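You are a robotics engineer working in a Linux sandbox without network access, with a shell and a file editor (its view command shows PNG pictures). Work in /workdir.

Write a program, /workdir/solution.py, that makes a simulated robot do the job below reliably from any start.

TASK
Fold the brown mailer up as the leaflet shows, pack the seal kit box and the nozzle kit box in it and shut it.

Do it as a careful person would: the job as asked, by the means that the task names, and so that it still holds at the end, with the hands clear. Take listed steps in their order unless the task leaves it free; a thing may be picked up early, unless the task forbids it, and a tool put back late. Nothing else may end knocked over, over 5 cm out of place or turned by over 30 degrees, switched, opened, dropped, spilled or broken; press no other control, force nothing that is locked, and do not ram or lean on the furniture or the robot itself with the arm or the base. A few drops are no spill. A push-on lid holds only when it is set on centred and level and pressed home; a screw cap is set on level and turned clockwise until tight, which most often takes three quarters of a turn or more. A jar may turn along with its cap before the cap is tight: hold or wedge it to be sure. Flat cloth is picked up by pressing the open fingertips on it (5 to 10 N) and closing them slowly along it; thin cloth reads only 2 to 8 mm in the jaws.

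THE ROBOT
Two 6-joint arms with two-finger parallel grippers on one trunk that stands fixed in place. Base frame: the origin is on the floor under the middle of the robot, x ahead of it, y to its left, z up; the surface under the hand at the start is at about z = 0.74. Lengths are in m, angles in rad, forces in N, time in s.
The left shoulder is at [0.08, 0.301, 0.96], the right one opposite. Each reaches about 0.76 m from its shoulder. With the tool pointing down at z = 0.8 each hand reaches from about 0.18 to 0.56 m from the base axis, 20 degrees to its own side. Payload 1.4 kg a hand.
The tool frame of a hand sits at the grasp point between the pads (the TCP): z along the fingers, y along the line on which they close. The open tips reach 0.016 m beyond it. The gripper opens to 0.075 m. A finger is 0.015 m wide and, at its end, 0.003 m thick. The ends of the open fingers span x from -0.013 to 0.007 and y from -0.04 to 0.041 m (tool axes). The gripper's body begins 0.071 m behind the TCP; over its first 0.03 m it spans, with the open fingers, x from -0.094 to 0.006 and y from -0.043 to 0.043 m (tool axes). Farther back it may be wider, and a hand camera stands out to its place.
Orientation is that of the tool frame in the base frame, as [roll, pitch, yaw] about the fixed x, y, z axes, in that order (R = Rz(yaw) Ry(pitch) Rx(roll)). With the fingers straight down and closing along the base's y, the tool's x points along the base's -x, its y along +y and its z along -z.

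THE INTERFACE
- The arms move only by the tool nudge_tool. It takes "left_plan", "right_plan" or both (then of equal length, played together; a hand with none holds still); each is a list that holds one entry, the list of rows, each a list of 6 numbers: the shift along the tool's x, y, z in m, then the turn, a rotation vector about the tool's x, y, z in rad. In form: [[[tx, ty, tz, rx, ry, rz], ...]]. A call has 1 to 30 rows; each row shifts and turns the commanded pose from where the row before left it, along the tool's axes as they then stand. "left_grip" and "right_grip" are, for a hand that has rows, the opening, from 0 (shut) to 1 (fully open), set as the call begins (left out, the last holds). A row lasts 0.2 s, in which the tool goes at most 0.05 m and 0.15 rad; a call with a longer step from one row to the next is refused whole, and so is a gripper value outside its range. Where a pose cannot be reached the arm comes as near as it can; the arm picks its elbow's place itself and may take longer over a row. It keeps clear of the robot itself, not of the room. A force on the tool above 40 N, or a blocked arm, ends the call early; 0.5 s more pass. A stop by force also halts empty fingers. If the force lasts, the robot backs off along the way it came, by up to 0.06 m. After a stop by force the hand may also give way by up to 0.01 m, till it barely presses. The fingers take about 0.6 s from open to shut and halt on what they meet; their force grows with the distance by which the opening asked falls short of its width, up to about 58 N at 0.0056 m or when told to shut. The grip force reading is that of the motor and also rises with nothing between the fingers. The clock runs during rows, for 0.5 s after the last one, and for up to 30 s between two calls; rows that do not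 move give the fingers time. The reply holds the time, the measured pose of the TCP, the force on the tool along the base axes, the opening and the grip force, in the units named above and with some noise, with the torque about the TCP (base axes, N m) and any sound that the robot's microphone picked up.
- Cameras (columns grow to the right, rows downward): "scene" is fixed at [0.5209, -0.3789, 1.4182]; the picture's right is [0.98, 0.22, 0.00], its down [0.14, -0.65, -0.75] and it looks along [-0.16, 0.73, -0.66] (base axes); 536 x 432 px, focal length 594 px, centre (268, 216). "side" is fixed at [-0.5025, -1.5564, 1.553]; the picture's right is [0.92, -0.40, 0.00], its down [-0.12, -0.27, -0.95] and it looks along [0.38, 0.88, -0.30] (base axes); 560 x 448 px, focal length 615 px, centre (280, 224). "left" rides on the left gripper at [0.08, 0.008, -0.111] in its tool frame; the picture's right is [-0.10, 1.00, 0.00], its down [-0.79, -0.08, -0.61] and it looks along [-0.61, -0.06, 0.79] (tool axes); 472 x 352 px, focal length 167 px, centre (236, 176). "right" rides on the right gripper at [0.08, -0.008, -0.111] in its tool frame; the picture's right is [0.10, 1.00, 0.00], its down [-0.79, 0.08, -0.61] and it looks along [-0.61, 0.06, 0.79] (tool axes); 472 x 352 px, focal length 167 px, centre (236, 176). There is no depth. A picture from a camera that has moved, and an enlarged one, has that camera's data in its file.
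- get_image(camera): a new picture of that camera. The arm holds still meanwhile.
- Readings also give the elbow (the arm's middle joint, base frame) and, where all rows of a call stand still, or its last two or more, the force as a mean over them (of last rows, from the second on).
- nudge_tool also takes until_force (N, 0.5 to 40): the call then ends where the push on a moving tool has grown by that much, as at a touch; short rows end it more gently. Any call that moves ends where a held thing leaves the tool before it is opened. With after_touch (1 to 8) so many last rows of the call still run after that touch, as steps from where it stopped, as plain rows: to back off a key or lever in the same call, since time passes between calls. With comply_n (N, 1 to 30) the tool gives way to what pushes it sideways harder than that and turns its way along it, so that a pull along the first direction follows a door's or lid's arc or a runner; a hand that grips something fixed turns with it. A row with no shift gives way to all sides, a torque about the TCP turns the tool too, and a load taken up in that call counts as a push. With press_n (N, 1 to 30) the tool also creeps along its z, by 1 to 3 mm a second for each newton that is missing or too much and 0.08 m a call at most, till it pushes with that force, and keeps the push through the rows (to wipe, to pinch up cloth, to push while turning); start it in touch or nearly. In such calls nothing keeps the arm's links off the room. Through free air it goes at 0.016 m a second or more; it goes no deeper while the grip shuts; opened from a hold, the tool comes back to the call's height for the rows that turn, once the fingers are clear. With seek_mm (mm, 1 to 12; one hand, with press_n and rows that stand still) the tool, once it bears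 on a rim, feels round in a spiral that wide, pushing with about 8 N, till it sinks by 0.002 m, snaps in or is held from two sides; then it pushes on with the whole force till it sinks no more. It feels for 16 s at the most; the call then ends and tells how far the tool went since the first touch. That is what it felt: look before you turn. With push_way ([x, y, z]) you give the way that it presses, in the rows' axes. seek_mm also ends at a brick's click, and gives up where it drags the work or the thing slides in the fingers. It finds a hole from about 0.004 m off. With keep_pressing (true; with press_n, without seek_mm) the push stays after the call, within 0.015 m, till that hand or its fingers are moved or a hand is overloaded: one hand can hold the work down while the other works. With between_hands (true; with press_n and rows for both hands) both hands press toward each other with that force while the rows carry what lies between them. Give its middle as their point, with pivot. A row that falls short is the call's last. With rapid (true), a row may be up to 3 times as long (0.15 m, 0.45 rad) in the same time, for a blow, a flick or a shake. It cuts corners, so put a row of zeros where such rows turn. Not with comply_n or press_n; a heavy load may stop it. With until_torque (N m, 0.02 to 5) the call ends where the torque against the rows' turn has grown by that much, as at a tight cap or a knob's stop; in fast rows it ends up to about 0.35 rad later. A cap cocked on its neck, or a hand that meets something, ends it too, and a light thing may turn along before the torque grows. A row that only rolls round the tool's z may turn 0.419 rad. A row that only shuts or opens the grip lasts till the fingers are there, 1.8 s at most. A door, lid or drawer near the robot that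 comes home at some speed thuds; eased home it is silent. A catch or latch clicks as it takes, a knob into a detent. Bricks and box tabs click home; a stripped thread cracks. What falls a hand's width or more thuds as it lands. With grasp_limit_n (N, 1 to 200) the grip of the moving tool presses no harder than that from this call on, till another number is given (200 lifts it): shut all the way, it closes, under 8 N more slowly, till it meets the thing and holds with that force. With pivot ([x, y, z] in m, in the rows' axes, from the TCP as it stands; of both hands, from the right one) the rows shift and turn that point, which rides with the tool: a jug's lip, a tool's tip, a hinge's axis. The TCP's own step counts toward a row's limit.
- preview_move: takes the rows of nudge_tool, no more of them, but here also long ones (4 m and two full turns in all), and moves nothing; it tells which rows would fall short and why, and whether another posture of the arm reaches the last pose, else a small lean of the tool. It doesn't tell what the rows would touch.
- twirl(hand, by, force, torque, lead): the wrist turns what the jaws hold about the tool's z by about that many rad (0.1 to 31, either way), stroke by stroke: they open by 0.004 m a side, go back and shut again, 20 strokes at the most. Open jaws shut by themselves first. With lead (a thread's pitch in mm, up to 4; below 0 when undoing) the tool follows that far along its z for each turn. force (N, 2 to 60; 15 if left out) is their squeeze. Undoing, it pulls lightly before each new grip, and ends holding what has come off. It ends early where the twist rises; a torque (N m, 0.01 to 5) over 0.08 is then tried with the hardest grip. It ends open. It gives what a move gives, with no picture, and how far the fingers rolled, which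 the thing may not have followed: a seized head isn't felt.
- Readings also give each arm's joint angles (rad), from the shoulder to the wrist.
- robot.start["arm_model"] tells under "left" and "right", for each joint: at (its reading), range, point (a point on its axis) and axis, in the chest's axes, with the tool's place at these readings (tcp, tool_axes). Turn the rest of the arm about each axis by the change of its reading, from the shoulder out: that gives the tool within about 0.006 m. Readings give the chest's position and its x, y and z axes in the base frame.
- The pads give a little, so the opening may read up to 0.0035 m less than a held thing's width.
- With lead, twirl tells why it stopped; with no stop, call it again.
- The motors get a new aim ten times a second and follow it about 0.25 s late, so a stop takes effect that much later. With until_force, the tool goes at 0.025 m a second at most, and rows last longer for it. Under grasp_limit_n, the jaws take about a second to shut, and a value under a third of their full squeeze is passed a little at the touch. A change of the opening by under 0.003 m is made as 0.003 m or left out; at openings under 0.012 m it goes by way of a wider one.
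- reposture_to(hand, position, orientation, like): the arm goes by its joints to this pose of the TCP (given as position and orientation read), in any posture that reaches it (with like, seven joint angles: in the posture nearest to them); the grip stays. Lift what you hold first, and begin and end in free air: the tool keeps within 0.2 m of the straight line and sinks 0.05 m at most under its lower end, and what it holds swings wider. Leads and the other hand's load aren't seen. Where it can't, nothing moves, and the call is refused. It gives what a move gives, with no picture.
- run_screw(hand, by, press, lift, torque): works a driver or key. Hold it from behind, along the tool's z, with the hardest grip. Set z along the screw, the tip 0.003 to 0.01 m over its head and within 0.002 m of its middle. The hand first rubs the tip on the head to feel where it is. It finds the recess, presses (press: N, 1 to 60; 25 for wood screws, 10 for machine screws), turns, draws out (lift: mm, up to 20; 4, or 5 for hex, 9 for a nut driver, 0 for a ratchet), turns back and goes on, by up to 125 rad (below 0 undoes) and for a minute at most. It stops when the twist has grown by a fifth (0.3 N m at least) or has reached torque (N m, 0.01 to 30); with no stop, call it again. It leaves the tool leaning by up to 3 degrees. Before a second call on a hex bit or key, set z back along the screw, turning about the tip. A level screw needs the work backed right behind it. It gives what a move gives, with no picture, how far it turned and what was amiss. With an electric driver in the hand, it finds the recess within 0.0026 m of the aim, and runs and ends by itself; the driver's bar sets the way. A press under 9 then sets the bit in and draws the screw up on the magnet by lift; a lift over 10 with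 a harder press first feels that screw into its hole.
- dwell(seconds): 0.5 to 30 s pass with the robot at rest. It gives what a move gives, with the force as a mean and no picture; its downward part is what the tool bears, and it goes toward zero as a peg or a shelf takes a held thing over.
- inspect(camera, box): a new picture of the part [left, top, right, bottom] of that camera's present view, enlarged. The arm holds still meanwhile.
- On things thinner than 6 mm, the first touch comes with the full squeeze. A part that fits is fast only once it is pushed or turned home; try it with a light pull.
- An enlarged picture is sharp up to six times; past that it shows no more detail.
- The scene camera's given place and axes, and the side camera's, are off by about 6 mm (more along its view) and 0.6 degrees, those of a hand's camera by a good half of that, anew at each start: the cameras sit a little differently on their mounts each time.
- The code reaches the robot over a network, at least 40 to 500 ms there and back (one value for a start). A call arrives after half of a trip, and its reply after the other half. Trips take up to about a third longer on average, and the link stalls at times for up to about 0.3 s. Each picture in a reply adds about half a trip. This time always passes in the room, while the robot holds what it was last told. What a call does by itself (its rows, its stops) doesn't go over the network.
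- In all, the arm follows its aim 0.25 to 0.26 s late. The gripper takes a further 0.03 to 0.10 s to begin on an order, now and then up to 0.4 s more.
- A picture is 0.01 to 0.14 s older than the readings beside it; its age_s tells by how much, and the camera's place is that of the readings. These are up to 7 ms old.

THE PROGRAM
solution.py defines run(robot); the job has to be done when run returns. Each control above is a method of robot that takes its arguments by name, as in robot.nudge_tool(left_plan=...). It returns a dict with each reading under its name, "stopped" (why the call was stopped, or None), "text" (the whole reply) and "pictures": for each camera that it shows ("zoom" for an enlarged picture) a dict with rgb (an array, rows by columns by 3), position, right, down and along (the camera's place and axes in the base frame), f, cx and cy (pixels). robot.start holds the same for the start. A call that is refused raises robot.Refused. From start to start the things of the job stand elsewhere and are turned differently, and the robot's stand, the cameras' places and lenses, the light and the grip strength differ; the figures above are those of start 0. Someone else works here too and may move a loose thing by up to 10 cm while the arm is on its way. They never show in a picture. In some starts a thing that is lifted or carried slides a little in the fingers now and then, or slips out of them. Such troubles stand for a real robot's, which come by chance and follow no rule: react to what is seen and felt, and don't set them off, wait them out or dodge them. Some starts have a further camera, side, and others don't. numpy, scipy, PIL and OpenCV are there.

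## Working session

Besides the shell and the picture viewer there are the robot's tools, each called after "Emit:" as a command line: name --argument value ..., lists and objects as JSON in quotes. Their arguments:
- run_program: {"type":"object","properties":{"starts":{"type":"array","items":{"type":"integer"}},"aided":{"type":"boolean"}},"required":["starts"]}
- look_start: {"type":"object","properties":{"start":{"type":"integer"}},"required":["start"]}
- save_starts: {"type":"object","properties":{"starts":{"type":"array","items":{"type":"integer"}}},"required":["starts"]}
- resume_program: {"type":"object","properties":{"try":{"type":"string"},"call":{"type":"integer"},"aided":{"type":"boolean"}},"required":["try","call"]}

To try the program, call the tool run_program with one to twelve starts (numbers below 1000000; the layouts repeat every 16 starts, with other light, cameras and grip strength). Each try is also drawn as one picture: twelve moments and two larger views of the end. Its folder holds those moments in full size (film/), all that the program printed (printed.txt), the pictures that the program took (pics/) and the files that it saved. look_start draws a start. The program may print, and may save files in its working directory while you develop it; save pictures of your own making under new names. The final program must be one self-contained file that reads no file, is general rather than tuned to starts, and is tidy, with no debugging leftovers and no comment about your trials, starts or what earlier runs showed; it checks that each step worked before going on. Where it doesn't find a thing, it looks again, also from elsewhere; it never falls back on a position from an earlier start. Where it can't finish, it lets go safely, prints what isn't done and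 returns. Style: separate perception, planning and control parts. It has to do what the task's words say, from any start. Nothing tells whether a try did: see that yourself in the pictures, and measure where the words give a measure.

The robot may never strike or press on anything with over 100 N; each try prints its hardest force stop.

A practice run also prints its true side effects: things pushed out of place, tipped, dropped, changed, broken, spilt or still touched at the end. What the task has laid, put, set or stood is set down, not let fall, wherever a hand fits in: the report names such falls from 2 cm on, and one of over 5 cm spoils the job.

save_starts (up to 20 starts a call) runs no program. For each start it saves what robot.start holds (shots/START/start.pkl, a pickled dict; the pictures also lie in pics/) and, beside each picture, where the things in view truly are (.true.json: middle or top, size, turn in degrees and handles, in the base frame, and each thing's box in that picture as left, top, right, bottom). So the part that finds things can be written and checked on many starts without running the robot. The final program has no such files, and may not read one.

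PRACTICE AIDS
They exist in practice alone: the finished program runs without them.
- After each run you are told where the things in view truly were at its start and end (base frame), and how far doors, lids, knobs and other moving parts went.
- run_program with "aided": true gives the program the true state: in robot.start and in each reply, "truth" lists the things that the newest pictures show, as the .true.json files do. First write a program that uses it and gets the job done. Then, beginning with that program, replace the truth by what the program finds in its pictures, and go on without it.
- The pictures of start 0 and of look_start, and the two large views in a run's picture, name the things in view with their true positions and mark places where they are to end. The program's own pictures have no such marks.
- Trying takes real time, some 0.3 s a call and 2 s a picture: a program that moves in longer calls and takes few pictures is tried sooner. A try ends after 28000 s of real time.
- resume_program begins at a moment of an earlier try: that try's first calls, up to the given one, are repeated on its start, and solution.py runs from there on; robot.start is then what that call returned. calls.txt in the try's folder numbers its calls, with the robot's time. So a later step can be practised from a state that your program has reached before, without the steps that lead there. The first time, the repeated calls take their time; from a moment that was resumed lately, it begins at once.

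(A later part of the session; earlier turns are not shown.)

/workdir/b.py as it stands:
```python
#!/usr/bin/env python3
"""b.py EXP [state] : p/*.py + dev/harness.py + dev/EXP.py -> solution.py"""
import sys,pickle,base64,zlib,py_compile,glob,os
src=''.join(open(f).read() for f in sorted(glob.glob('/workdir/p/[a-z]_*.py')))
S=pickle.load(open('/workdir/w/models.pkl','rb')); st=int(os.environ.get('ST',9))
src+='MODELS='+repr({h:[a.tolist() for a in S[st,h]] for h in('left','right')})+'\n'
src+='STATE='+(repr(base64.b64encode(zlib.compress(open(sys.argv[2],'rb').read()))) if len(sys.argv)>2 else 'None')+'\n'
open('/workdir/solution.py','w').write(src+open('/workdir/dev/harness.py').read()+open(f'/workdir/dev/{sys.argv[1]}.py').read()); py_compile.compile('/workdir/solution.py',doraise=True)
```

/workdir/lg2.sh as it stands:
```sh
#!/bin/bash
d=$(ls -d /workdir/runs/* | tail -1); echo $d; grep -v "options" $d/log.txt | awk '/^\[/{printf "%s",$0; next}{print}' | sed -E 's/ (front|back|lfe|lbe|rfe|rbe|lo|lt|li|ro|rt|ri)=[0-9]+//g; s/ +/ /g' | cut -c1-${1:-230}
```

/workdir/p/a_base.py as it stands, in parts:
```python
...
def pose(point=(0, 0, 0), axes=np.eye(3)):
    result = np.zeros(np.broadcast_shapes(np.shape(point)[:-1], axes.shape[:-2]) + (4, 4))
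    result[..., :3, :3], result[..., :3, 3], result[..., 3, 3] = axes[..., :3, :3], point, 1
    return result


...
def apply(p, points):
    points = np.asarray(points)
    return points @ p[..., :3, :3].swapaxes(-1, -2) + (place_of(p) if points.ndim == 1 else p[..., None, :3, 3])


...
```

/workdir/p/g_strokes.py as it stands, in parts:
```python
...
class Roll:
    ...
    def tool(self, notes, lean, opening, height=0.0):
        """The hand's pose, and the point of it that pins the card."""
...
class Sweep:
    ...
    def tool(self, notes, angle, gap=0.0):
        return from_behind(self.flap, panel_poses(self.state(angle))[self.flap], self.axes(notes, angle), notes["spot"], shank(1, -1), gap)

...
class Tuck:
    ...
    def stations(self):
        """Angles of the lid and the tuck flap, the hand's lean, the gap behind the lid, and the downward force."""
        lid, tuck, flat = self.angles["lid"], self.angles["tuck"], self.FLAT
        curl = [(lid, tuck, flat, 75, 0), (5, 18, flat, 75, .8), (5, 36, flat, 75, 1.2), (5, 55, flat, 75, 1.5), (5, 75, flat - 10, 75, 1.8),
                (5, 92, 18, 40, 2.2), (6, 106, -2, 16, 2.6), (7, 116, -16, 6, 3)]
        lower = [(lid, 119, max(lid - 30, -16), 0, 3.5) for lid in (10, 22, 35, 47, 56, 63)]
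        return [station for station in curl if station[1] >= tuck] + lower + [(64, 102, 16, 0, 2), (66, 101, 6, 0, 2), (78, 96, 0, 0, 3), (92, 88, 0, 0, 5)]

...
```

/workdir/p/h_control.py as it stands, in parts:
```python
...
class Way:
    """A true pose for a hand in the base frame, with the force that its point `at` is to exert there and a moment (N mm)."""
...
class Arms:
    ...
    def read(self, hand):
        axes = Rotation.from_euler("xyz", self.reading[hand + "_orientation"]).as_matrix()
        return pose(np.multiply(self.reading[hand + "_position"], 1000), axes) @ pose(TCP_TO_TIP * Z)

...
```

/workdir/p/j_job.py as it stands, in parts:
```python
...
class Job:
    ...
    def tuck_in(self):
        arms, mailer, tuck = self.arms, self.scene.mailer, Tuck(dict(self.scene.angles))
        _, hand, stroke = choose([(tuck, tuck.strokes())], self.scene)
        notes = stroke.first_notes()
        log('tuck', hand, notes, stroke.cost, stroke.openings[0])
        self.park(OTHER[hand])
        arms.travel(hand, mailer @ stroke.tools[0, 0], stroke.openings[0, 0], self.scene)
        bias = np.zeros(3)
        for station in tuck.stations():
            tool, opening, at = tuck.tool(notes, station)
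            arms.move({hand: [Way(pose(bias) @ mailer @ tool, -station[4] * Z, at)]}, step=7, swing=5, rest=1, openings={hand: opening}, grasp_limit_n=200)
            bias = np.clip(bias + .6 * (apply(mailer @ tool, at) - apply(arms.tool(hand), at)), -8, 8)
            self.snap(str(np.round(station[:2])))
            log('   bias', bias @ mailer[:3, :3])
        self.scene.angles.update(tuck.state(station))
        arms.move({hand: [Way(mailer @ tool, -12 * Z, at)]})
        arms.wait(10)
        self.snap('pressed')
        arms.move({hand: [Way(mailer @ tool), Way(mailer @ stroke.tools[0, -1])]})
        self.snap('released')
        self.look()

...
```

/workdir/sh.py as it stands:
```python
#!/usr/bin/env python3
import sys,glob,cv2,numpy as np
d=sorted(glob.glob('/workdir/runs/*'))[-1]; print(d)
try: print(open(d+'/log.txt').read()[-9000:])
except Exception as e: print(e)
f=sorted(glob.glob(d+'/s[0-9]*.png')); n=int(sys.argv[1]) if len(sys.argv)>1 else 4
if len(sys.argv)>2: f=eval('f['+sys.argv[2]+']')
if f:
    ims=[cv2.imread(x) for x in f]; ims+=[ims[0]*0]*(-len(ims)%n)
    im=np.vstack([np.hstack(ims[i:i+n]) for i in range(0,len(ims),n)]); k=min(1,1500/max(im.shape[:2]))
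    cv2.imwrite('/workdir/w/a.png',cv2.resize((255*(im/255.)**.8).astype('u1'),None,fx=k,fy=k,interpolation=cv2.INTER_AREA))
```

Emit:
resume_program --try "runs/061_start9" --call 503 --aided true

```text
start 9: the program ran to its end; ended at 1040 s after 53 calls; force stops 0; side effects: none; picture: runs/062_start9/film.png
truly, at the start (base frame, m): brown mailer middle [0.389, -0.088, 0.741], turned -99.0 degrees; seal kit box middle [0.572, 0.161, 0.75], turned -174.0 degrees; brown mailer inside top [0.393, -0.089, 0.743], turned -99.0 degrees; nozzle kit box middle [0.255, -0.316, 0.75], turned -52.0 degrees; brown mailer right wall top middle [0.365, -0.241, 0.741], turned to -0.0 degrees (shut 90.0, open 0.0); brown mailer right inner wall middle [0.36, -0.275, 0.741], turned to -0.0 degrees (shut 90.0, open 0.0); brown mailer right front ear middle [0.292, -0.182, 0.741], turned to -0.0 degrees (shut 90.0, open 0.0); brown mailer right outer wall middle [0.371, -0.207, 0.741], turned to -0.0 degrees (shut 90.0, open 0.0); brown mailer right back ear middle [0.453, -0.207, 0.741], turned to 0.0 degrees (shut 90.0, open 0.0); brown mailer front wall middle [0.308, -0.075, 0.741], turned to 0.0 degrees (shut 90.0, open 0.0); inlet valve middle [0.182, -0.37, 0.753], turned -135.0 degrees; inlet valve middle [0.224, -0.412, 0.753], turned -110.0 degrees; brown mailer back wall middle [0.471, -0.101, 0.741], turned to -0.0 degrees (shut 90.0, open 0.0); inlet valve middle [0.267, -0.455, 0.753], turned -85.0 degrees; brown mailer right lid wing middle [0.536, -0.213, 0.741], turned to 0.0 degrees (shut 90.0, open 0.0); brown mailer left front ear middle [0.325, 0.031, 0.741], turned to -0.0 degrees (shut 90.0, open 0.0)
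truly, at the end (base frame, m): brown mailer middle [0.317, -0.028, 0.741], turned -137.0 degrees; seal kit box middle [0.574, 0.17, 0.75], turned 176.0 degrees; brown mailer inside top [0.32, -0.031, 0.743], turned -137.0 degrees; nozzle kit box middle [0.255, -0.316, 0.75], turned -52.0 degrees; inlet valve middle [0.224, -0.412, 0.753], turned -110.0 degrees; inlet valve middle [0.267, -0.455, 0.753], turned -85.0 degrees; inlet valve middle [0.182, -0.37, 0.753], turned -135.0 degrees; brown mailer right lid wing middle [0.275, -0.095, 0.85], turned to 92.1 degrees (shut 90.0, open 0.0); brown mailer right wall top middle [0.254, -0.086, 0.805], turned to 88.6 degrees (shut 90.0, open 0.0); brown mailer lid middle [0.346, -0.059, 0.854], turned to 9.2 degrees (shut 90.0, open 0.0); brown mailer tuck flap middle [0.321, -0.033, 0.903], turned to 79.1 degrees (shut 90.0, open 0.0); leaflet middle [0.34, -0.662, 0.873], turned -135.0 degrees; brown mailer right outer wall middle [0.252, -0.089, 0.773], turned to 89.6 degrees (shut 90.0, open 0.0); brown mailer right inner wall middle [0.257, -0.084, 0.774], turned to 90.7 degrees (shut 90.0, open 0.0); brown mailer back wall middle [0.352, -0.066, 0.773], turned to 90.5 degrees (shut 90.0, open 0.0); brown mailer left lid wing middle [0.388, 0.011, 0.85], turned to 84.7 degrees (shut 90.0, open 0.0)
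truly, parts that move: brown mailer right wall top turns from 90 (shut) to 0 (open) degrees: -0 at the start, -0 to 88.9 on the way, 88.6 at the end; brown mailer right inner wall turns from 90 (shut) to 0 (open) degrees: -0 at the start, -0 to 90.7 on the way, 90.7 at the end; brown mailer right front ear turns from 90 (shut) to 0 (open) degrees: -0 at the start, -0 to -0 on the way, -0 at the end; brown mailer right outer wall turns from 90 (shut) to 0 (open) degrees: -0 at the start, -0 to 89.6 on the way, 89.6 at the end; brown mailer right back ear turns from 90 (shut) to 0 (open) degrees: 0 at the start, 0 to 0 on the way, 0 at the end; brown mailer front wall turns from 90 (shut) to 0 (open) degrees: 0 at the start, 0 to 91.2 on the way, 90.5 at the end; brown mailer back wall turns from 90 (shut) to 0 (open) degrees: -0 at the start, -0 to 91.2 on the way, 90.5 at the end; brown mailer right lid wing turns from 90 (shut) to 0 (open) degrees: 0 at the start, 0 to 92.3 on the way, 92.1 at the end
```

```bash
cd /workdir && ./sh.py 6 >/dev/null; ./lg2.sh | sed -E 's/ (lw|rw)=[0-9]+//g; s/F\[[^]]*\]//' | paste -sd' ' | sed -E 's/ \[(5|6)/\n[\1/g' | cut -c1-200
```

```text
/workdir/runs/062_start9 left 42 card-only 42 reach 0 room 0 card 0 arm 0 right 42 card-only 42 reach 9 room 9 card 9 arm 9 tuck right {'x': 0.0, 'flip': -1.0, 'pitch': 10.0} [0.2] [47.6 47.6 56. 56. 
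[509] [ 2. -3.] R [ -7. 82.4 232.9] err[-1.1 -0.2 0.6]  w47.5 dM=[ 0.1 -2.6 -0.3] tilt=0 tuck=-3 lid=3  bias [ 0.6 0.2 -0.5]
[511] [ 5 18] R [ -6.3 60.2 232.2] err[-1.1 3.2 1.1]  w55.5 dM=[ 0.3 -2.4 -0.2] tilt=0 tuck=7 lid=7  bias [ 1. -1.8 -0.9]
[513] [ 5 36] R [ -6.9 42.5 224.9] err[-2. 3. 3.1]  w55.5 dM=[ 0.2 -2.3 -0.2] tilt=0 tuck=25 lid=7  bias [ 1.7 -2.4 -2.2]
[515] [ 5 55] R [ -6.8 28.1 210.1] err[-2.6 1.5 3.6]  w55.5 dM=[ 0.2 -2.3 -0.2] tilt=0 tuck=47 lid=7  bias [ 2.4 -1.8 -3.1]
[517] [ 5 75] R [ -4.7 27.9 194.5] err[-1.1 2.4 4.9]  w55.5 dM=[ 0.1 -2.2 -0.4] tilt=0 tuck=49 lid=12  bias [ 1.6 -2.3 -4. ]
[519] [ 5 92] R [ -4.9 29. 173.5] err[-0.6 -0.6 6.3]  w55.6 dM=[ 0.1 -2.2 -0.4] tilt=0 tuck=64 lid=15  bias [ 1. -0.6 -5.5]
[521] [ 6 106] R [ -5.4 25.7 155.1] err[-0.4 -7.6 9.8]  w55.8 dM=[ 0.1 -2.2 -0.4] tilt=0 tuck=76 lid=18  bias [ 0.5 4.3 -8. ]
[523] [ 7 116] R [ -5.7 21.7 141.1] err[ -0.3 -12.5 10.8]  w47.1 dM=[ 0. -2.2 -0.4] tilt=0 tuck=99 lid=19  bias [ 0.4 9. -8. ]
[525] [ 10 119] R [ -5.8 21.3 137.7] err[ -0.2 -11.9 10.6]  w40.5 dM=[ 0. -2.2 -0.4] tilt=0 tuck=116 lid=19  bias [ 0.1 10.4 -8. ]
[527] [ 22 119] R [ -5.4 17.9 115.6] err[ 0.4 -3.3 -2.5]  w40.4 dM=[ 0.1 -1.9 -0.3] tilt=0 tuck=135 lid=14  bias [-0.2 6.1 -2.1]
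[529] [ 35 119] R [ -5.3 9.2 110.5] err[ 0.8 5.2 -2.9]  w40.4 dM=[-0. -2.7 -0.3] tilt=1 tuck=138 lid=18  bias [-0.6 -0.7 1. ]
[531] [ 47 119] R [ -6. -5.1 106.1] err[0.6 7.3 1.6]  w40.5 dM=[ -0.2 -20.4 -0. ] tilt=0 tuck=138 lid=16  bias [-0.6 -4.7 -0.5]
[533] [ 56 119] R [ -6.2 -12.1 97.3] err[0.3 9.6 4.4]  w40.6 dM=[ -0.2 -21.6 0.1] tilt=0 tuck=138 lid=26  bias [-0.4 -7.7 -2.6]
[535] [ 63 119] R [ -7.8 -17.1 93.5] err[-1.4 10.6 11.3]  w40.8 dM=[ -1.2 -26.1 0.6] tilt=1 tuck=138 lid=29  bias [ 0.7 -9.6 -7.6]
[537] [ 64 102] R [ -4.1 -33.1 78. ] err[ 1. 5. -0.7]  w55.8 dM=[ -0.3 -50.8 1.6] tilt=0 lid=16 tuck=90  bias [-0.2 -6.8 -2.9]
[539] [ 66 101] R [ -3.8 -41.7 81.6] err[ 2.4 4.6 -3.7]  w74.8 dM=[ 0.3 -52.7 2.5] tilt=0 lid=9 tuck=87  bias [-1.5 -5.5 0.7]
[541] [78 96] R [ -3.8 -39.7 84.1] err[3.6 9.8 3.1]  w74.8 dM=[ 0.3 -51.9 2.5] tilt=2 lid=6 tuck=87  bias [-2.8 -8. -2.6]
[543] [92 88] R [ -3.9 -39.4 82.7] err[ 4.8 14.4 19.7]  w75.0 dM=[ 0.2 -50.9 2.4] tilt=4 lid=10 tuck=87  bias [-1.6 -9.1 -8. ]
[546] pressed R [ -5.9 -31.6 81.6] err[-0. 14.2 15.9]  w75.0 dM=[ -0. -49.9 2.5] tilt=12 lid=18 tuck=87
[548] released R [ -5.4 -40. 85.8] err[0.6 5.8 0.2]  w74.8 dM=[ 0.3 -54.1 2.4] tilt=0 lid=9 tuck=81
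[554] end dM=[ 0. -0.1 -0. ] tilt=0 lid=9 tuck=79 took 60.12
```

View /workdir/w/a.png

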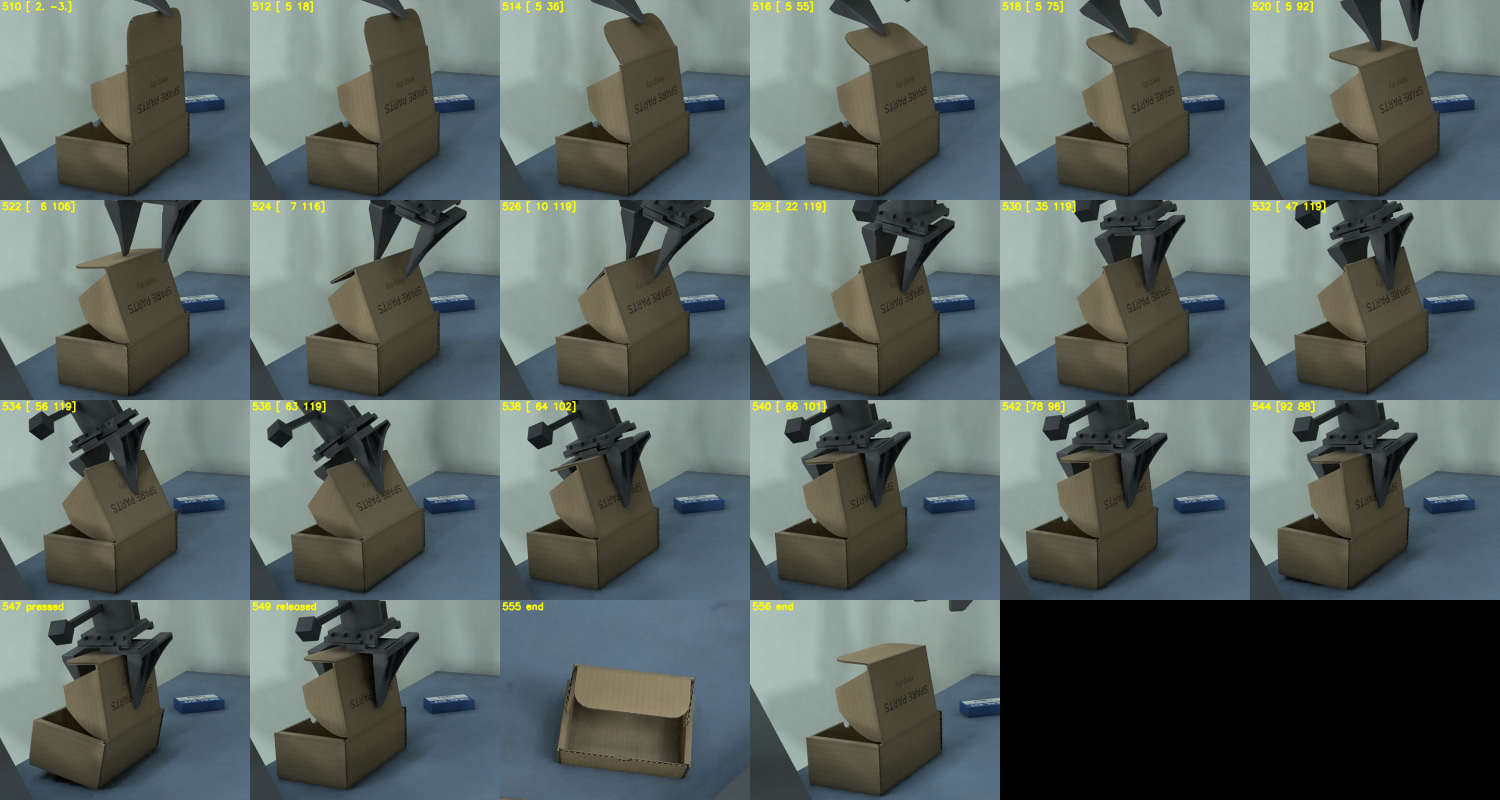

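```bash
cd /workdir
python3 - <<'E'
s=open('p/g_strokes.py').read()
a=s.index('        curl = [(lid, tuck, flat'); b=s.index('        return [station for station in curl')
s=s[:a]+'''        curl = [(lid, tuck, flat, 75, 0), (6, 18, flat, 75, 1.3), (7, 36, flat, 75, 1.8), (8, 55, flat, 75, 2.2), (11, 72, flat - 4, 75, 2.8),
                (14, 88, 28, 40, 3.3), (17, 103, 10, 14, 3.6), (20, 114, -4, 4, 3.4)]
        lower = [(lid, 123, lid - 28.5, 0, force) for lid, force in ((25, 3), (35, 2.8), (45, 2.6), (55, 2.5), (63, 2.5))]
'''+s[b:]
open('p/g_strokes.py','w').write(s)
s=open('p/j_job.py').read()
s=s.replace("bias = np.clip(bias + .6 * (apply(mailer @ tool, at) - apply(arms.tool(hand), at)), -8, 8)","bias = np.clip(bias + .5 * Z * (apply(mailer @ tool, at) - apply(arms.tool(hand), at)), -6, 6)")
open('p/j_job.py','w').write(s)
E
./b.py e17 runs/061_start9/moved.st && ./dry.py | grep -v bias
```

```text
left 42 card-only 42 reach 0 room 0 card 0 arm 0
right 42 card-only 42 reach 9 room 9 card 9 arm 9
tuck right {'x': 0.0, 'flip': -1.0, 'pitch': 10.0} [0.2] [47.6 47.6 56.  56.  56.  56.  56.  54.  45.3 39.9 39.7 39.3 38.9 38.5 56.  75.  75.  75.  75. ]
took 1.61
```

Emit:
resume_program --try "runs/061_start9" --call 503 --aided true

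```text
start 9: the program ran to its end; ended at 1039 s after 51 calls; force stops 0; side effects: none; picture: runs/063_start9/film.png
truly, at the start (base frame, m): brown mailer middle [0.389, -0.088, 0.741], turned -99.0 degrees; seal kit box middle [0.572, 0.161, 0.75], turned -174.0 degrees; brown mailer inside top [0.393, -0.089, 0.743], turned -99.0 degrees; nozzle kit box middle [0.255, -0.316, 0.75], turned -52.0 degrees; brown mailer right wall top middle [0.365, -0.241, 0.741], turned to -0.0 degrees (shut 90.0, open 0.0); brown mailer right inner wall middle [0.36, -0.275, 0.741], turned to -0.0 degrees (shut 90.0, open 0.0); brown mailer right front ear middle [0.292, -0.182, 0.741], turned to -0.0 degrees (shut 90.0, open 0.0); brown mailer right outer wall middle [0.371, -0.207, 0.741], turned to -0.0 degrees (shut 90.0, open 0.0); brown mailer right back ear middle [0.453, -0.207, 0.741], turned to 0.0 degrees (shut 90.0, open 0.0); brown mailer front wall middle [0.308, -0.075, 0.741], turned to 0.0 degrees (shut 90.0, open 0.0); inlet valve middle [0.182, -0.37, 0.753], turned -135.0 degrees; inlet valve middle [0.224, -0.412, 0.753], turned -110.0 degrees; brown mailer back wall middle [0.471, -0.101, 0.741], turned to -0.0 degrees (shut 90.0, open 0.0); inlet valve middle [0.267, -0.455, 0.753], turned -85.0 degrees; brown mailer right lid wing middle [0.536, -0.213, 0.741], turned to 0.0 degrees (shut 90.0, open 0.0); brown mailer left front ear middle [0.325, 0.031, 0.741], turned to -0.0 degrees (shut 90.0, open 0.0)
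truly, at the end (base frame, m): brown mailer middle [0.338, -0.066, 0.741], turned -138.0 degrees; seal kit box middle [0.574, 0.17, 0.75], turned 176.0 degrees; brown mailer inside top [0.341, -0.069, 0.743], turned -138.0 degrees; nozzle kit box middle [0.255, -0.316, 0.75], turned -52.0 degrees; inlet valve middle [0.224, -0.412, 0.753], turned -110.0 degrees; inlet valve middle [0.267, -0.455, 0.753], turned -85.0 degrees; inlet valve middle [0.182, -0.37, 0.753], turned -135.0 degrees; brown mailer right lid wing middle [0.288, -0.124, 0.841], turned to 92.1 degrees (shut 90.0, open 0.0); brown mailer right wall top middle [0.274, -0.123, 0.805], turned to 88.7 degrees (shut 90.0, open 0.0); brown mailer right back ear middle [0.293, -0.144, 0.771], turned to 89.5 degrees (shut 90.0, open 0.0); brown mailer lid middle [0.359, -0.09, 0.85], turned to 22.3 degrees (shut 90.0, open 0.0); brown mailer tuck flap middle [0.327, -0.054, 0.896], turned to 67.5 degrees (shut 90.0, open 0.0); brown mailer right outer wall middle [0.272, -0.125, 0.773], turned to 89.6 degrees (shut 90.0, open 0.0); brown mailer right inner wall middle [0.277, -0.121, 0.774], turned to 90.7 degrees (shut 90.0, open 0.0); leaflet middle [0.34, -0.662, 0.873], turned -135.0 degrees; brown mailer right front ear middle [0.255, -0.102, 0.771], turned to 89.5 degrees (shut 90.0, open 0.0)
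truly, parts that move: brown mailer right wall top turns from 90 (shut) to 0 (open) degrees: -0 at the start, -0 to 88.7 on the way, 88.7 at the end; brown mailer right inner wall turns from 90 (shut) to 0 (open) degrees: -0 at the start, -0 to 90.7 on the way, 90.7 at the end; brown mailer right front ear turns from 90 (shut) to 0 (open) degrees: -0 at the start, -0 to 89.5 on the way, 89.5 at the end; brown mailer right outer wall turns from 90 (shut) to 0 (open) degrees: -0 at the start, -0 to 89.6 on the way, 89.6 at the end; brown mailer right back ear turns from 90 (shut) to 0 (open) degrees: 0 at the start, 0 to 89.5 on the way, 89.5 at the end; brown mailer front wall turns from 90 (shut) to 0 (open) degrees: 0 at the start, 0 to 90.9 on the way, 90.5 at the end; brown mailer back wall turns from 90 (shut) to 0 (open) degrees: -0 at the start, -0 to 91.2 on the way, 90.7 at the end; brown mailer right lid wing turns from 90 (shut) to 0 (open) degrees: 0 at the start, 0 to 92.2 on the way, 92.1 at the end
```

```bash
cd /workdir && ./sh.py 6 >/dev/null; ./lg2.sh | sed -E 's/ (lw|rw)=[0-9]+//g; s/F\[[^]]*\]//' | paste -sd' ' | sed -E 's/ \[(5|6)([0-9][0-9]\])/\n[\1\2/g' | cut -c1-200
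```

```text
/workdir/runs/063_start9 left 42 card-only 42 reach 0 room 0 card 0 arm 0 right 42 card-only 42 reach 9 room 9 card 9 arm 9 tuck right {'x': 0.0, 'flip': -1.0, 'pitch': 10.0} [0.2] [47.6 47.6 56. 56. 
[509] [ 2. -3.] R [ -6.5 83.1 232.4] err[-0.6 0.4 0.1]  w47.5 dM=[ 0.1 -2.6 -0.3] tilt=0 tuck=-3 lid=3  bias [ 0. 0. -0.1]
[511] [ 6 18] R [ -6.8 57. 231.4] err[-0.9 2.8 0.4]  w55.5 dM=[-0.2 -2.7 -0.4] tilt=0 tuck=10 lid=7  bias [ 0. 0. -0.3]
[513] [ 7 36] R [ -7.4 38.9 222.4] err[-1.5 2.5 1.6]  w55.5 dM=[-0.3 -2.7 -0.4] tilt=0 tuck=30 lid=7  bias [ 0. 0. -1.]
[515] [ 8 55] R [ -7.9 24.7 206.7] err[-2. 2. 1.3]  w55.5 dM=[-0.3 -2.5 -0.3] tilt=0 tuck=51 lid=7  bias [ 0. 0. -1.2]
[517] [11 72] R [ -7.3 16.8 193.1] err[-1.4 2.3 2.8]  w55.4 dM=[-0.1 -2.3 -0.3] tilt=0 tuck=59 lid=13  bias [ 0. 0. -2.]
[519] [14 88] R [ -6.9 14.3 167.8] err[-1. -0.5 -0.4]  w55.5 dM=[-0. -2.4 -0.3] tilt=0 tuck=84 lid=17  bias [ 0. 0. -0.9]
[521] [ 17 103] R [ -7. 13.5 148.9] err[-1.1 -2.3 1.5]  w55.6 dM=[ 0. -2.4 -0.3] tilt=0 tuck=96 lid=20  bias [ 0. 0. -1.4]
[523] [ 20 114] R [ -7.3 7.1 135. ] err[-1.3 -5.4 4.3]  w45.7 dM=[ 0.1 -2.2 -0.3] tilt=0 tuck=104 lid=24  bias [ 0. 0. -3.1]
[525] [ 25 123] R [ -7.7 5.8 125.7] err[-1.8 -3. 5.9]  w39.9 dM=[-0. 1.1 -0.8] tilt=0 tuck=116 lid=23  bias [ 0. 0. -4.8]
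[527] [ 35 123] R [ -7.9 1.1 117.3] err[-2. 1.9 7.4]  w40.0 dM=[-0. 1.1 -0.8] tilt=0 tuck=123 lid=28  bias [ 0. 0. -6.]
[529] [ 45 123] R [ -8. 2. 110.] err[-2.1 10.8 10.9]  w38.2 dM=[-0.2 0. -1.2] tilt=0 tuck=135 lid=28  bias [ 0. 0. -6.]
[531] [ 55 123] R [-8.4 -5.5 98.7] err[-2.5 9.5 10.5]  w38.4 dM=[-0.7 -0.1 -1.2] tilt=0 tuck=134 lid=40  bias [ 0. 0. -6.]
[533] [ 63 123] R [ -9.1 -13. 87.1] err[-3.1 5.5 8.4]  w38.4 dM=[-0.7 -0.2 -1.2] tilt=0 tuck=132 lid=53  bias [ 0. 0. -6.]
[535] [ 64 102] R [-7.7 -9.2 98.3] err[-1.8 19.2 18. ]  w55.4 dM=[-0.8 1.7 -1. ] tilt=0 tuck=116 lid=36  bias [ 0. 0. -6.]
[537] [ 66 101] R [ -7.8 -17.6 96.2] err[-1.9 21.9 14. ]  w75.1 dM=[-0.7 1.2 -1.5] tilt=0 tuck=86 lid=37  bias [ 0. 0. -6.]
[539] [78 96] R [ -7.6 -15. 97.1] err[-1.7 29. 22.8]  w75.1 dM=[-0.7 1.3 -1.5] tilt=0 tuck=87 lid=35  bias [ 0. 0. -6.]
[541] [92 88] R [ -7.6 -13.5 92.3] err[-1.7 32.3 32.7]  w75.1 dM=[-0.8 1.2 -1.5] tilt=0 tuck=92 lid=35  bias [ 0. 0. -6.]
[544] pressed R [-7. -8.4 82. ] err[-1.1 37.3 16.3]  w75.1 dM=[-1.1 0.8 -1.4] tilt=0 lid=36 tuck=104
[546] released R [-10.1 -26.9 89. ] err[-4.2 18.9 3.3]  w75.0 dM=[ -2.9 -21.4 -1.5] tilt=0 lid=30 tuck=104
[552] end dM=[ 34.2 -43.5 40.7] tilt=0 lid=22 tuck=68 took 59.01
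```

View /workdir/w/a.png

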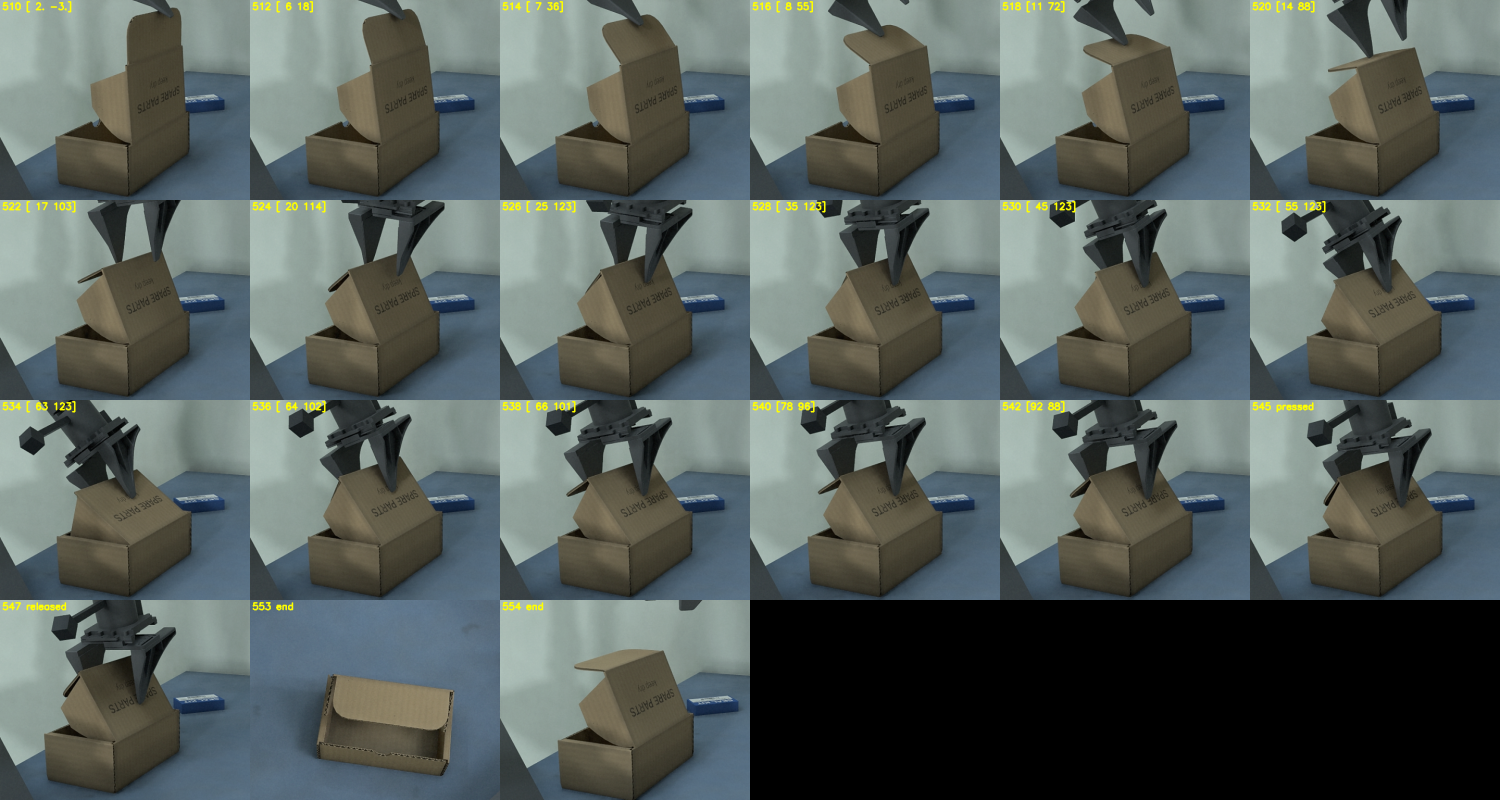

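```bash
cd /workdir && python3 - <<'E'
s=open('p/g_strokes.py').read()
s=s.replace("(17, 103, 10, 14, 3.6), (20, 114, -4, 4, 3.4)]","(17, 103, 10, 14, 3.9), (20, 114, -4, 4, 4.5)]")
s=s.replace("lower = [(lid, 123, lid - 28.5, 0, force) for lid, force in ((25, 3), (35, 2.8), (45, 2.6), (55, 2.5), (63, 2.5))]","lower = [(lid, 121, lid - 29.5, 0, 5.4) for lid in (25, 35, 45, 55, 63, 63)]")
s=s.replace("[(64, 102, 16, 0, 2), (66, 101, 6, 0, 2), (78, 96, 0, 0, 3), (92, 88, 0, 0, 5)]","[(64, 102, 20, 0, 7), (66, 101, 8, 0, 7), (78, 96, 0, 0, 7.5), (92, 88, 0, 0, 8)]")
open('p/g_strokes.py','w').write(s)
s=open('p/j_job.py').read()
s=s.replace("Way(pose(bias) @ mailer @ tool, -station[4] * Z, at)","Way(pose(bias) @ mailer @ tool, -station[4] * (Z + .25 * (20 < station[0] < 80) * mailer[:3, 1]), at)")
open('p/j_job.py','w').write(s)
E
./b.py e17 runs/061_start9/moved.st && ./dry.py | grep -v bias
```

```text
left 42 card-only 42 reach 0 room 0 card 0 arm 0
right 42 card-only 42 reach 9 room 9 card 9 arm 9
tuck right {'x': 0.0, 'flip': -1.0, 'pitch': 10.0} [0.2] [47.6 47.6 56.  56.  56.  56.  56.  54.  45.3 41.  40.9 40.5 40.1 39.7 39.7 56.  75.  75.  75.  75. ]
took 1.76
```

Emit:
resume_program --try "runs/061_start9" --call 503 --aided true

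```text
start 9: the program ran to its end; ended at 1038 s after 53 calls; force stops 0; side effects: none; picture: runs/064_start9/film.png
truly, at the start (base frame, m): brown mailer middle [0.389, -0.088, 0.741], turned -99.0 degrees; seal kit box middle [0.572, 0.161, 0.75], turned -174.0 degrees; brown mailer inside top [0.393, -0.089, 0.743], turned -99.0 degrees; nozzle kit box middle [0.255, -0.316, 0.75], turned -52.0 degrees; brown mailer right wall top middle [0.365, -0.241, 0.741], turned to -0.0 degrees (shut 90.0, open 0.0); brown mailer right inner wall middle [0.36, -0.275, 0.741], turned to -0.0 degrees (shut 90.0, open 0.0); brown mailer right front ear middle [0.292, -0.182, 0.741], turned to -0.0 degrees (shut 90.0, open 0.0); brown mailer right outer wall middle [0.371, -0.207, 0.741], turned to -0.0 degrees (shut 90.0, open 0.0); brown mailer right back ear middle [0.453, -0.207, 0.741], turned to 0.0 degrees (shut 90.0, open 0.0); brown mailer front wall middle [0.308, -0.075, 0.741], turned to 0.0 degrees (shut 90.0, open 0.0); inlet valve middle [0.182, -0.37, 0.753], turned -135.0 degrees; inlet valve middle [0.224, -0.412, 0.753], turned -110.0 degrees; brown mailer back wall middle [0.471, -0.101, 0.741], turned to -0.0 degrees (shut 90.0, open 0.0); inlet valve middle [0.267, -0.455, 0.753], turned -85.0 degrees; brown mailer right lid wing middle [0.536, -0.213, 0.741], turned to 0.0 degrees (shut 90.0, open 0.0); brown mailer left front ear middle [0.325, 0.031, 0.741], turned to -0.0 degrees (shut 90.0, open 0.0)
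truly, at the end (base frame, m): brown mailer middle [0.344, -0.064, 0.741], turned -141.0 degrees; seal kit box middle [0.574, 0.17, 0.75], turned 176.0 degrees; brown mailer inside top [0.346, -0.068, 0.743], turned -141.0 degrees; nozzle kit box middle [0.255, -0.316, 0.75], turned -52.0 degrees; inlet valve middle [0.224, -0.412, 0.753], turned -110.0 degrees; inlet valve middle [0.182, -0.37, 0.753], turned -135.0 degrees; inlet valve middle [0.267, -0.455, 0.753], turned -85.0 degrees; brown mailer right wall top middle [0.278, -0.119, 0.805], turned to 88.4 degrees (shut 90.0, open 0.0); brown mailer right back ear middle [0.296, -0.14, 0.771], turned to 89.5 degrees (shut 90.0, open 0.0); brown mailer right outer wall middle [0.275, -0.121, 0.773], turned to 89.6 degrees (shut 90.0, open 0.0); brown mailer right lid wing middle [0.286, -0.114, 0.779], turned to 92.1 degrees (shut 90.0, open 0.0); brown mailer right inner wall middle [0.281, -0.116, 0.774], turned to 90.9 degrees (shut 90.0, open 0.0); leaflet middle [0.34, -0.662, 0.873], turned -135.0 degrees; brown mailer right front ear middle [0.259, -0.096, 0.772], turned to 89.4 degrees (shut 90.0, open 0.0); brown mailer back wall middle [0.376, -0.104, 0.773], turned to 91.1 degrees (shut 90.0, open 0.0); brown mailer lid middle [0.344, -0.065, 0.802], turned to 91.5 degrees (shut 90.0, open 0.0)
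truly, parts that move: brown mailer right wall top turns from 90 (shut) to 0 (open) degrees: -0 at the start, -0 to 88.7 on the way, 88.4 at the end; brown mailer right inner wall turns from 90 (shut) to 0 (open) degrees: -0 at the start, -0 to 90.9 on the way, 90.9 at the end; brown mailer right front ear turns from 90 (shut) to 0 (open) degrees: -0 at the start, -0 to 89.5 on the way, 89.4 at the end; brown mailer right outer wall turns from 90 (shut) to 0 (open) degrees: -0 at the start, -0 to 89.6 on the way, 89.6 at the end; brown mailer right back ear turns from 90 (shut) to 0 (open) degrees: 0 at the start, 0 to 89.5 on the way, 89.5 at the end; brown mailer front wall turns from 90 (shut) to 0 (open) degrees: 0 at the start, 0 to 90.9 on the way, 89.2 at the end; brown mailer back wall turns from 90 (shut) to 0 (open) degrees: -0 at the start, -0 to 91.2 on the way, 91.1 at the end; brown mailer right lid wing turns from 90 (shut) to 0 (open) degrees: 0 at the start, 0 to 92.2 on the way, 92.1 at the end
```

```bash
cd /workdir && ./sh.py 6 '6:' >/dev/null; ./lg2.sh | sed -E 's/ (lw|rw)=[0-9]+//g; s/F\[[^]]*\]//' | paste -sd' ' | sed -E 's/ \[(5|6)([0-9][0-9]\])/\n[\1\2/g' | cut -c1-200 | tail -n +6
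```

```text
[517] [11 72] R [ -7.3 16.9 193.6] err[-1.4 2.4 3.4]  w55.4 dM=[-0.1 -2.3 -0.3] tilt=0 tuck=58 lid=13  bias [ 0. 0. -2.3]
[519] [14 88] R [ -6.7 14. 167.8] err[-0.8 -0.8 -0.1]  w55.5 dM=[ 0. -2.2 -0.3] tilt=0 tuck=83 lid=17  bias [ 0. 0. -1.2]
[521] [ 17 103] R [ -6.8 12.5 146.8] err[-0.9 -3.3 -0.3]  w55.6 dM=[ 0. -2.3 -0.3] tilt=0 tuck=97 lid=22  bias [ 0. 0. -0.8]
[523] [ 20 114] R [ -7.2 7.2 133.9] err[-1.3 -5.2 2.5]  w45.7 dM=[ 0.1 -2.3 -0.3] tilt=0 tuck=106 lid=25  bias [ 0. 0. -1.9]
[525] [ 25 121] R [ -7.2 4. 124.8] err[-1.3 -4.3 3.4]  w40.9 dM=[ 0.4 1.7 -0.5] tilt=0 tuck=113 lid=25  bias [ 0. 0. -2.8]
[527] [ 35 121] R [ -7.2 -0.1 116.6] err[-1.3 1.3 4.4]  w41.3 dM=[ 0.4 1.6 -0.6] tilt=0 tuck=122 lid=29  bias [ 0. 0. -3.7]  ! 529 stopped in row 2 (right hand): the held thing left the tool; the comm
[530] [ 45 121] R [ -7.6 -16.8 99.8] err[-1.7 -7.4 -1.9]  w39.4 dM=[-0.5 0.6 -0.5] tilt=0 tuck=118 lid=49  bias [ 0. 0. -1.2]
[532] [ 55 121] R [ -7.9 -23.8 85.4] err[-2. -8.1 -7.7]  w39.4 dM=[-0.3 0.4 -0.4] tilt=0 tuck=115 lid=62  bias [0. 0. 2.9]
[534] [ 63 121] R [ -8. -27.5 76. ] err[ -2.1 -8.4 -11.6]  w39.4 dM=[ 0.1 -1.2 -0.8] tilt=0 tuck=114 lid=69  bias [0. 0. 6.]
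[536] [ 63 121] R [ -7.8 -27.9 77.3] err[ -1.9 -8.7 -13.4]  w39.3 dM=[ 0. -1.1 -0.7] tilt=0 tuck=114 lid=69  bias [0. 0. 6.]
[538] [ 64 102] R [ -4.4 -41.2 72.9] err[ 1.5 -13.3 -17.5]  w56.4 dM=[ 1.9 -4.2 -0.8] tilt=0 tuck=102 lid=74  bias [0. 0. 6.]
[540] [ 66 101] R [ -1.9 -53.3 76.9] err[ 4. -13.9 -16. ]  w75.0 dM=[ 3. -8.6 -1.2] tilt=0 tuck=102 lid=74  bias [0. 0. 6.]
[542] [78 96] R [ -1.9 -55.6 73.6] err[ 4. -11.7 -12.7]  w75.0 dM=[ 3.3 -9.7 -1.3] tilt=0 tuck=96 lid=83  bias [0. 0. 6.]
[544] [92 88] R [ -1.9 -54.7 64.3] err[ 4. -8.9 -7.3]  w74.8 dM=[ 3.2 -9.8 -1.3] tilt=0 tuck=88 lid=92  bias [0. 0. 6.]
[547] pressed R [ -1.5 -55.1 63.7] err[ 4.4 -9.3 -1.9]  w74.8 dM=[ 3.2 -9.8 -1.3] tilt=0 tuck=88 lid=92
[549] released R [ -3.8 -52. 79.2] err[ 2.1 -6.3 -6.5]  w75.0 dM=[ 3.1 -9.7 -1.3] tilt=0 lid=92 tuck=88
[554] end dM=[ 0.5 -0.1 0.3] tilt=0 lid=92 took 54.78
```

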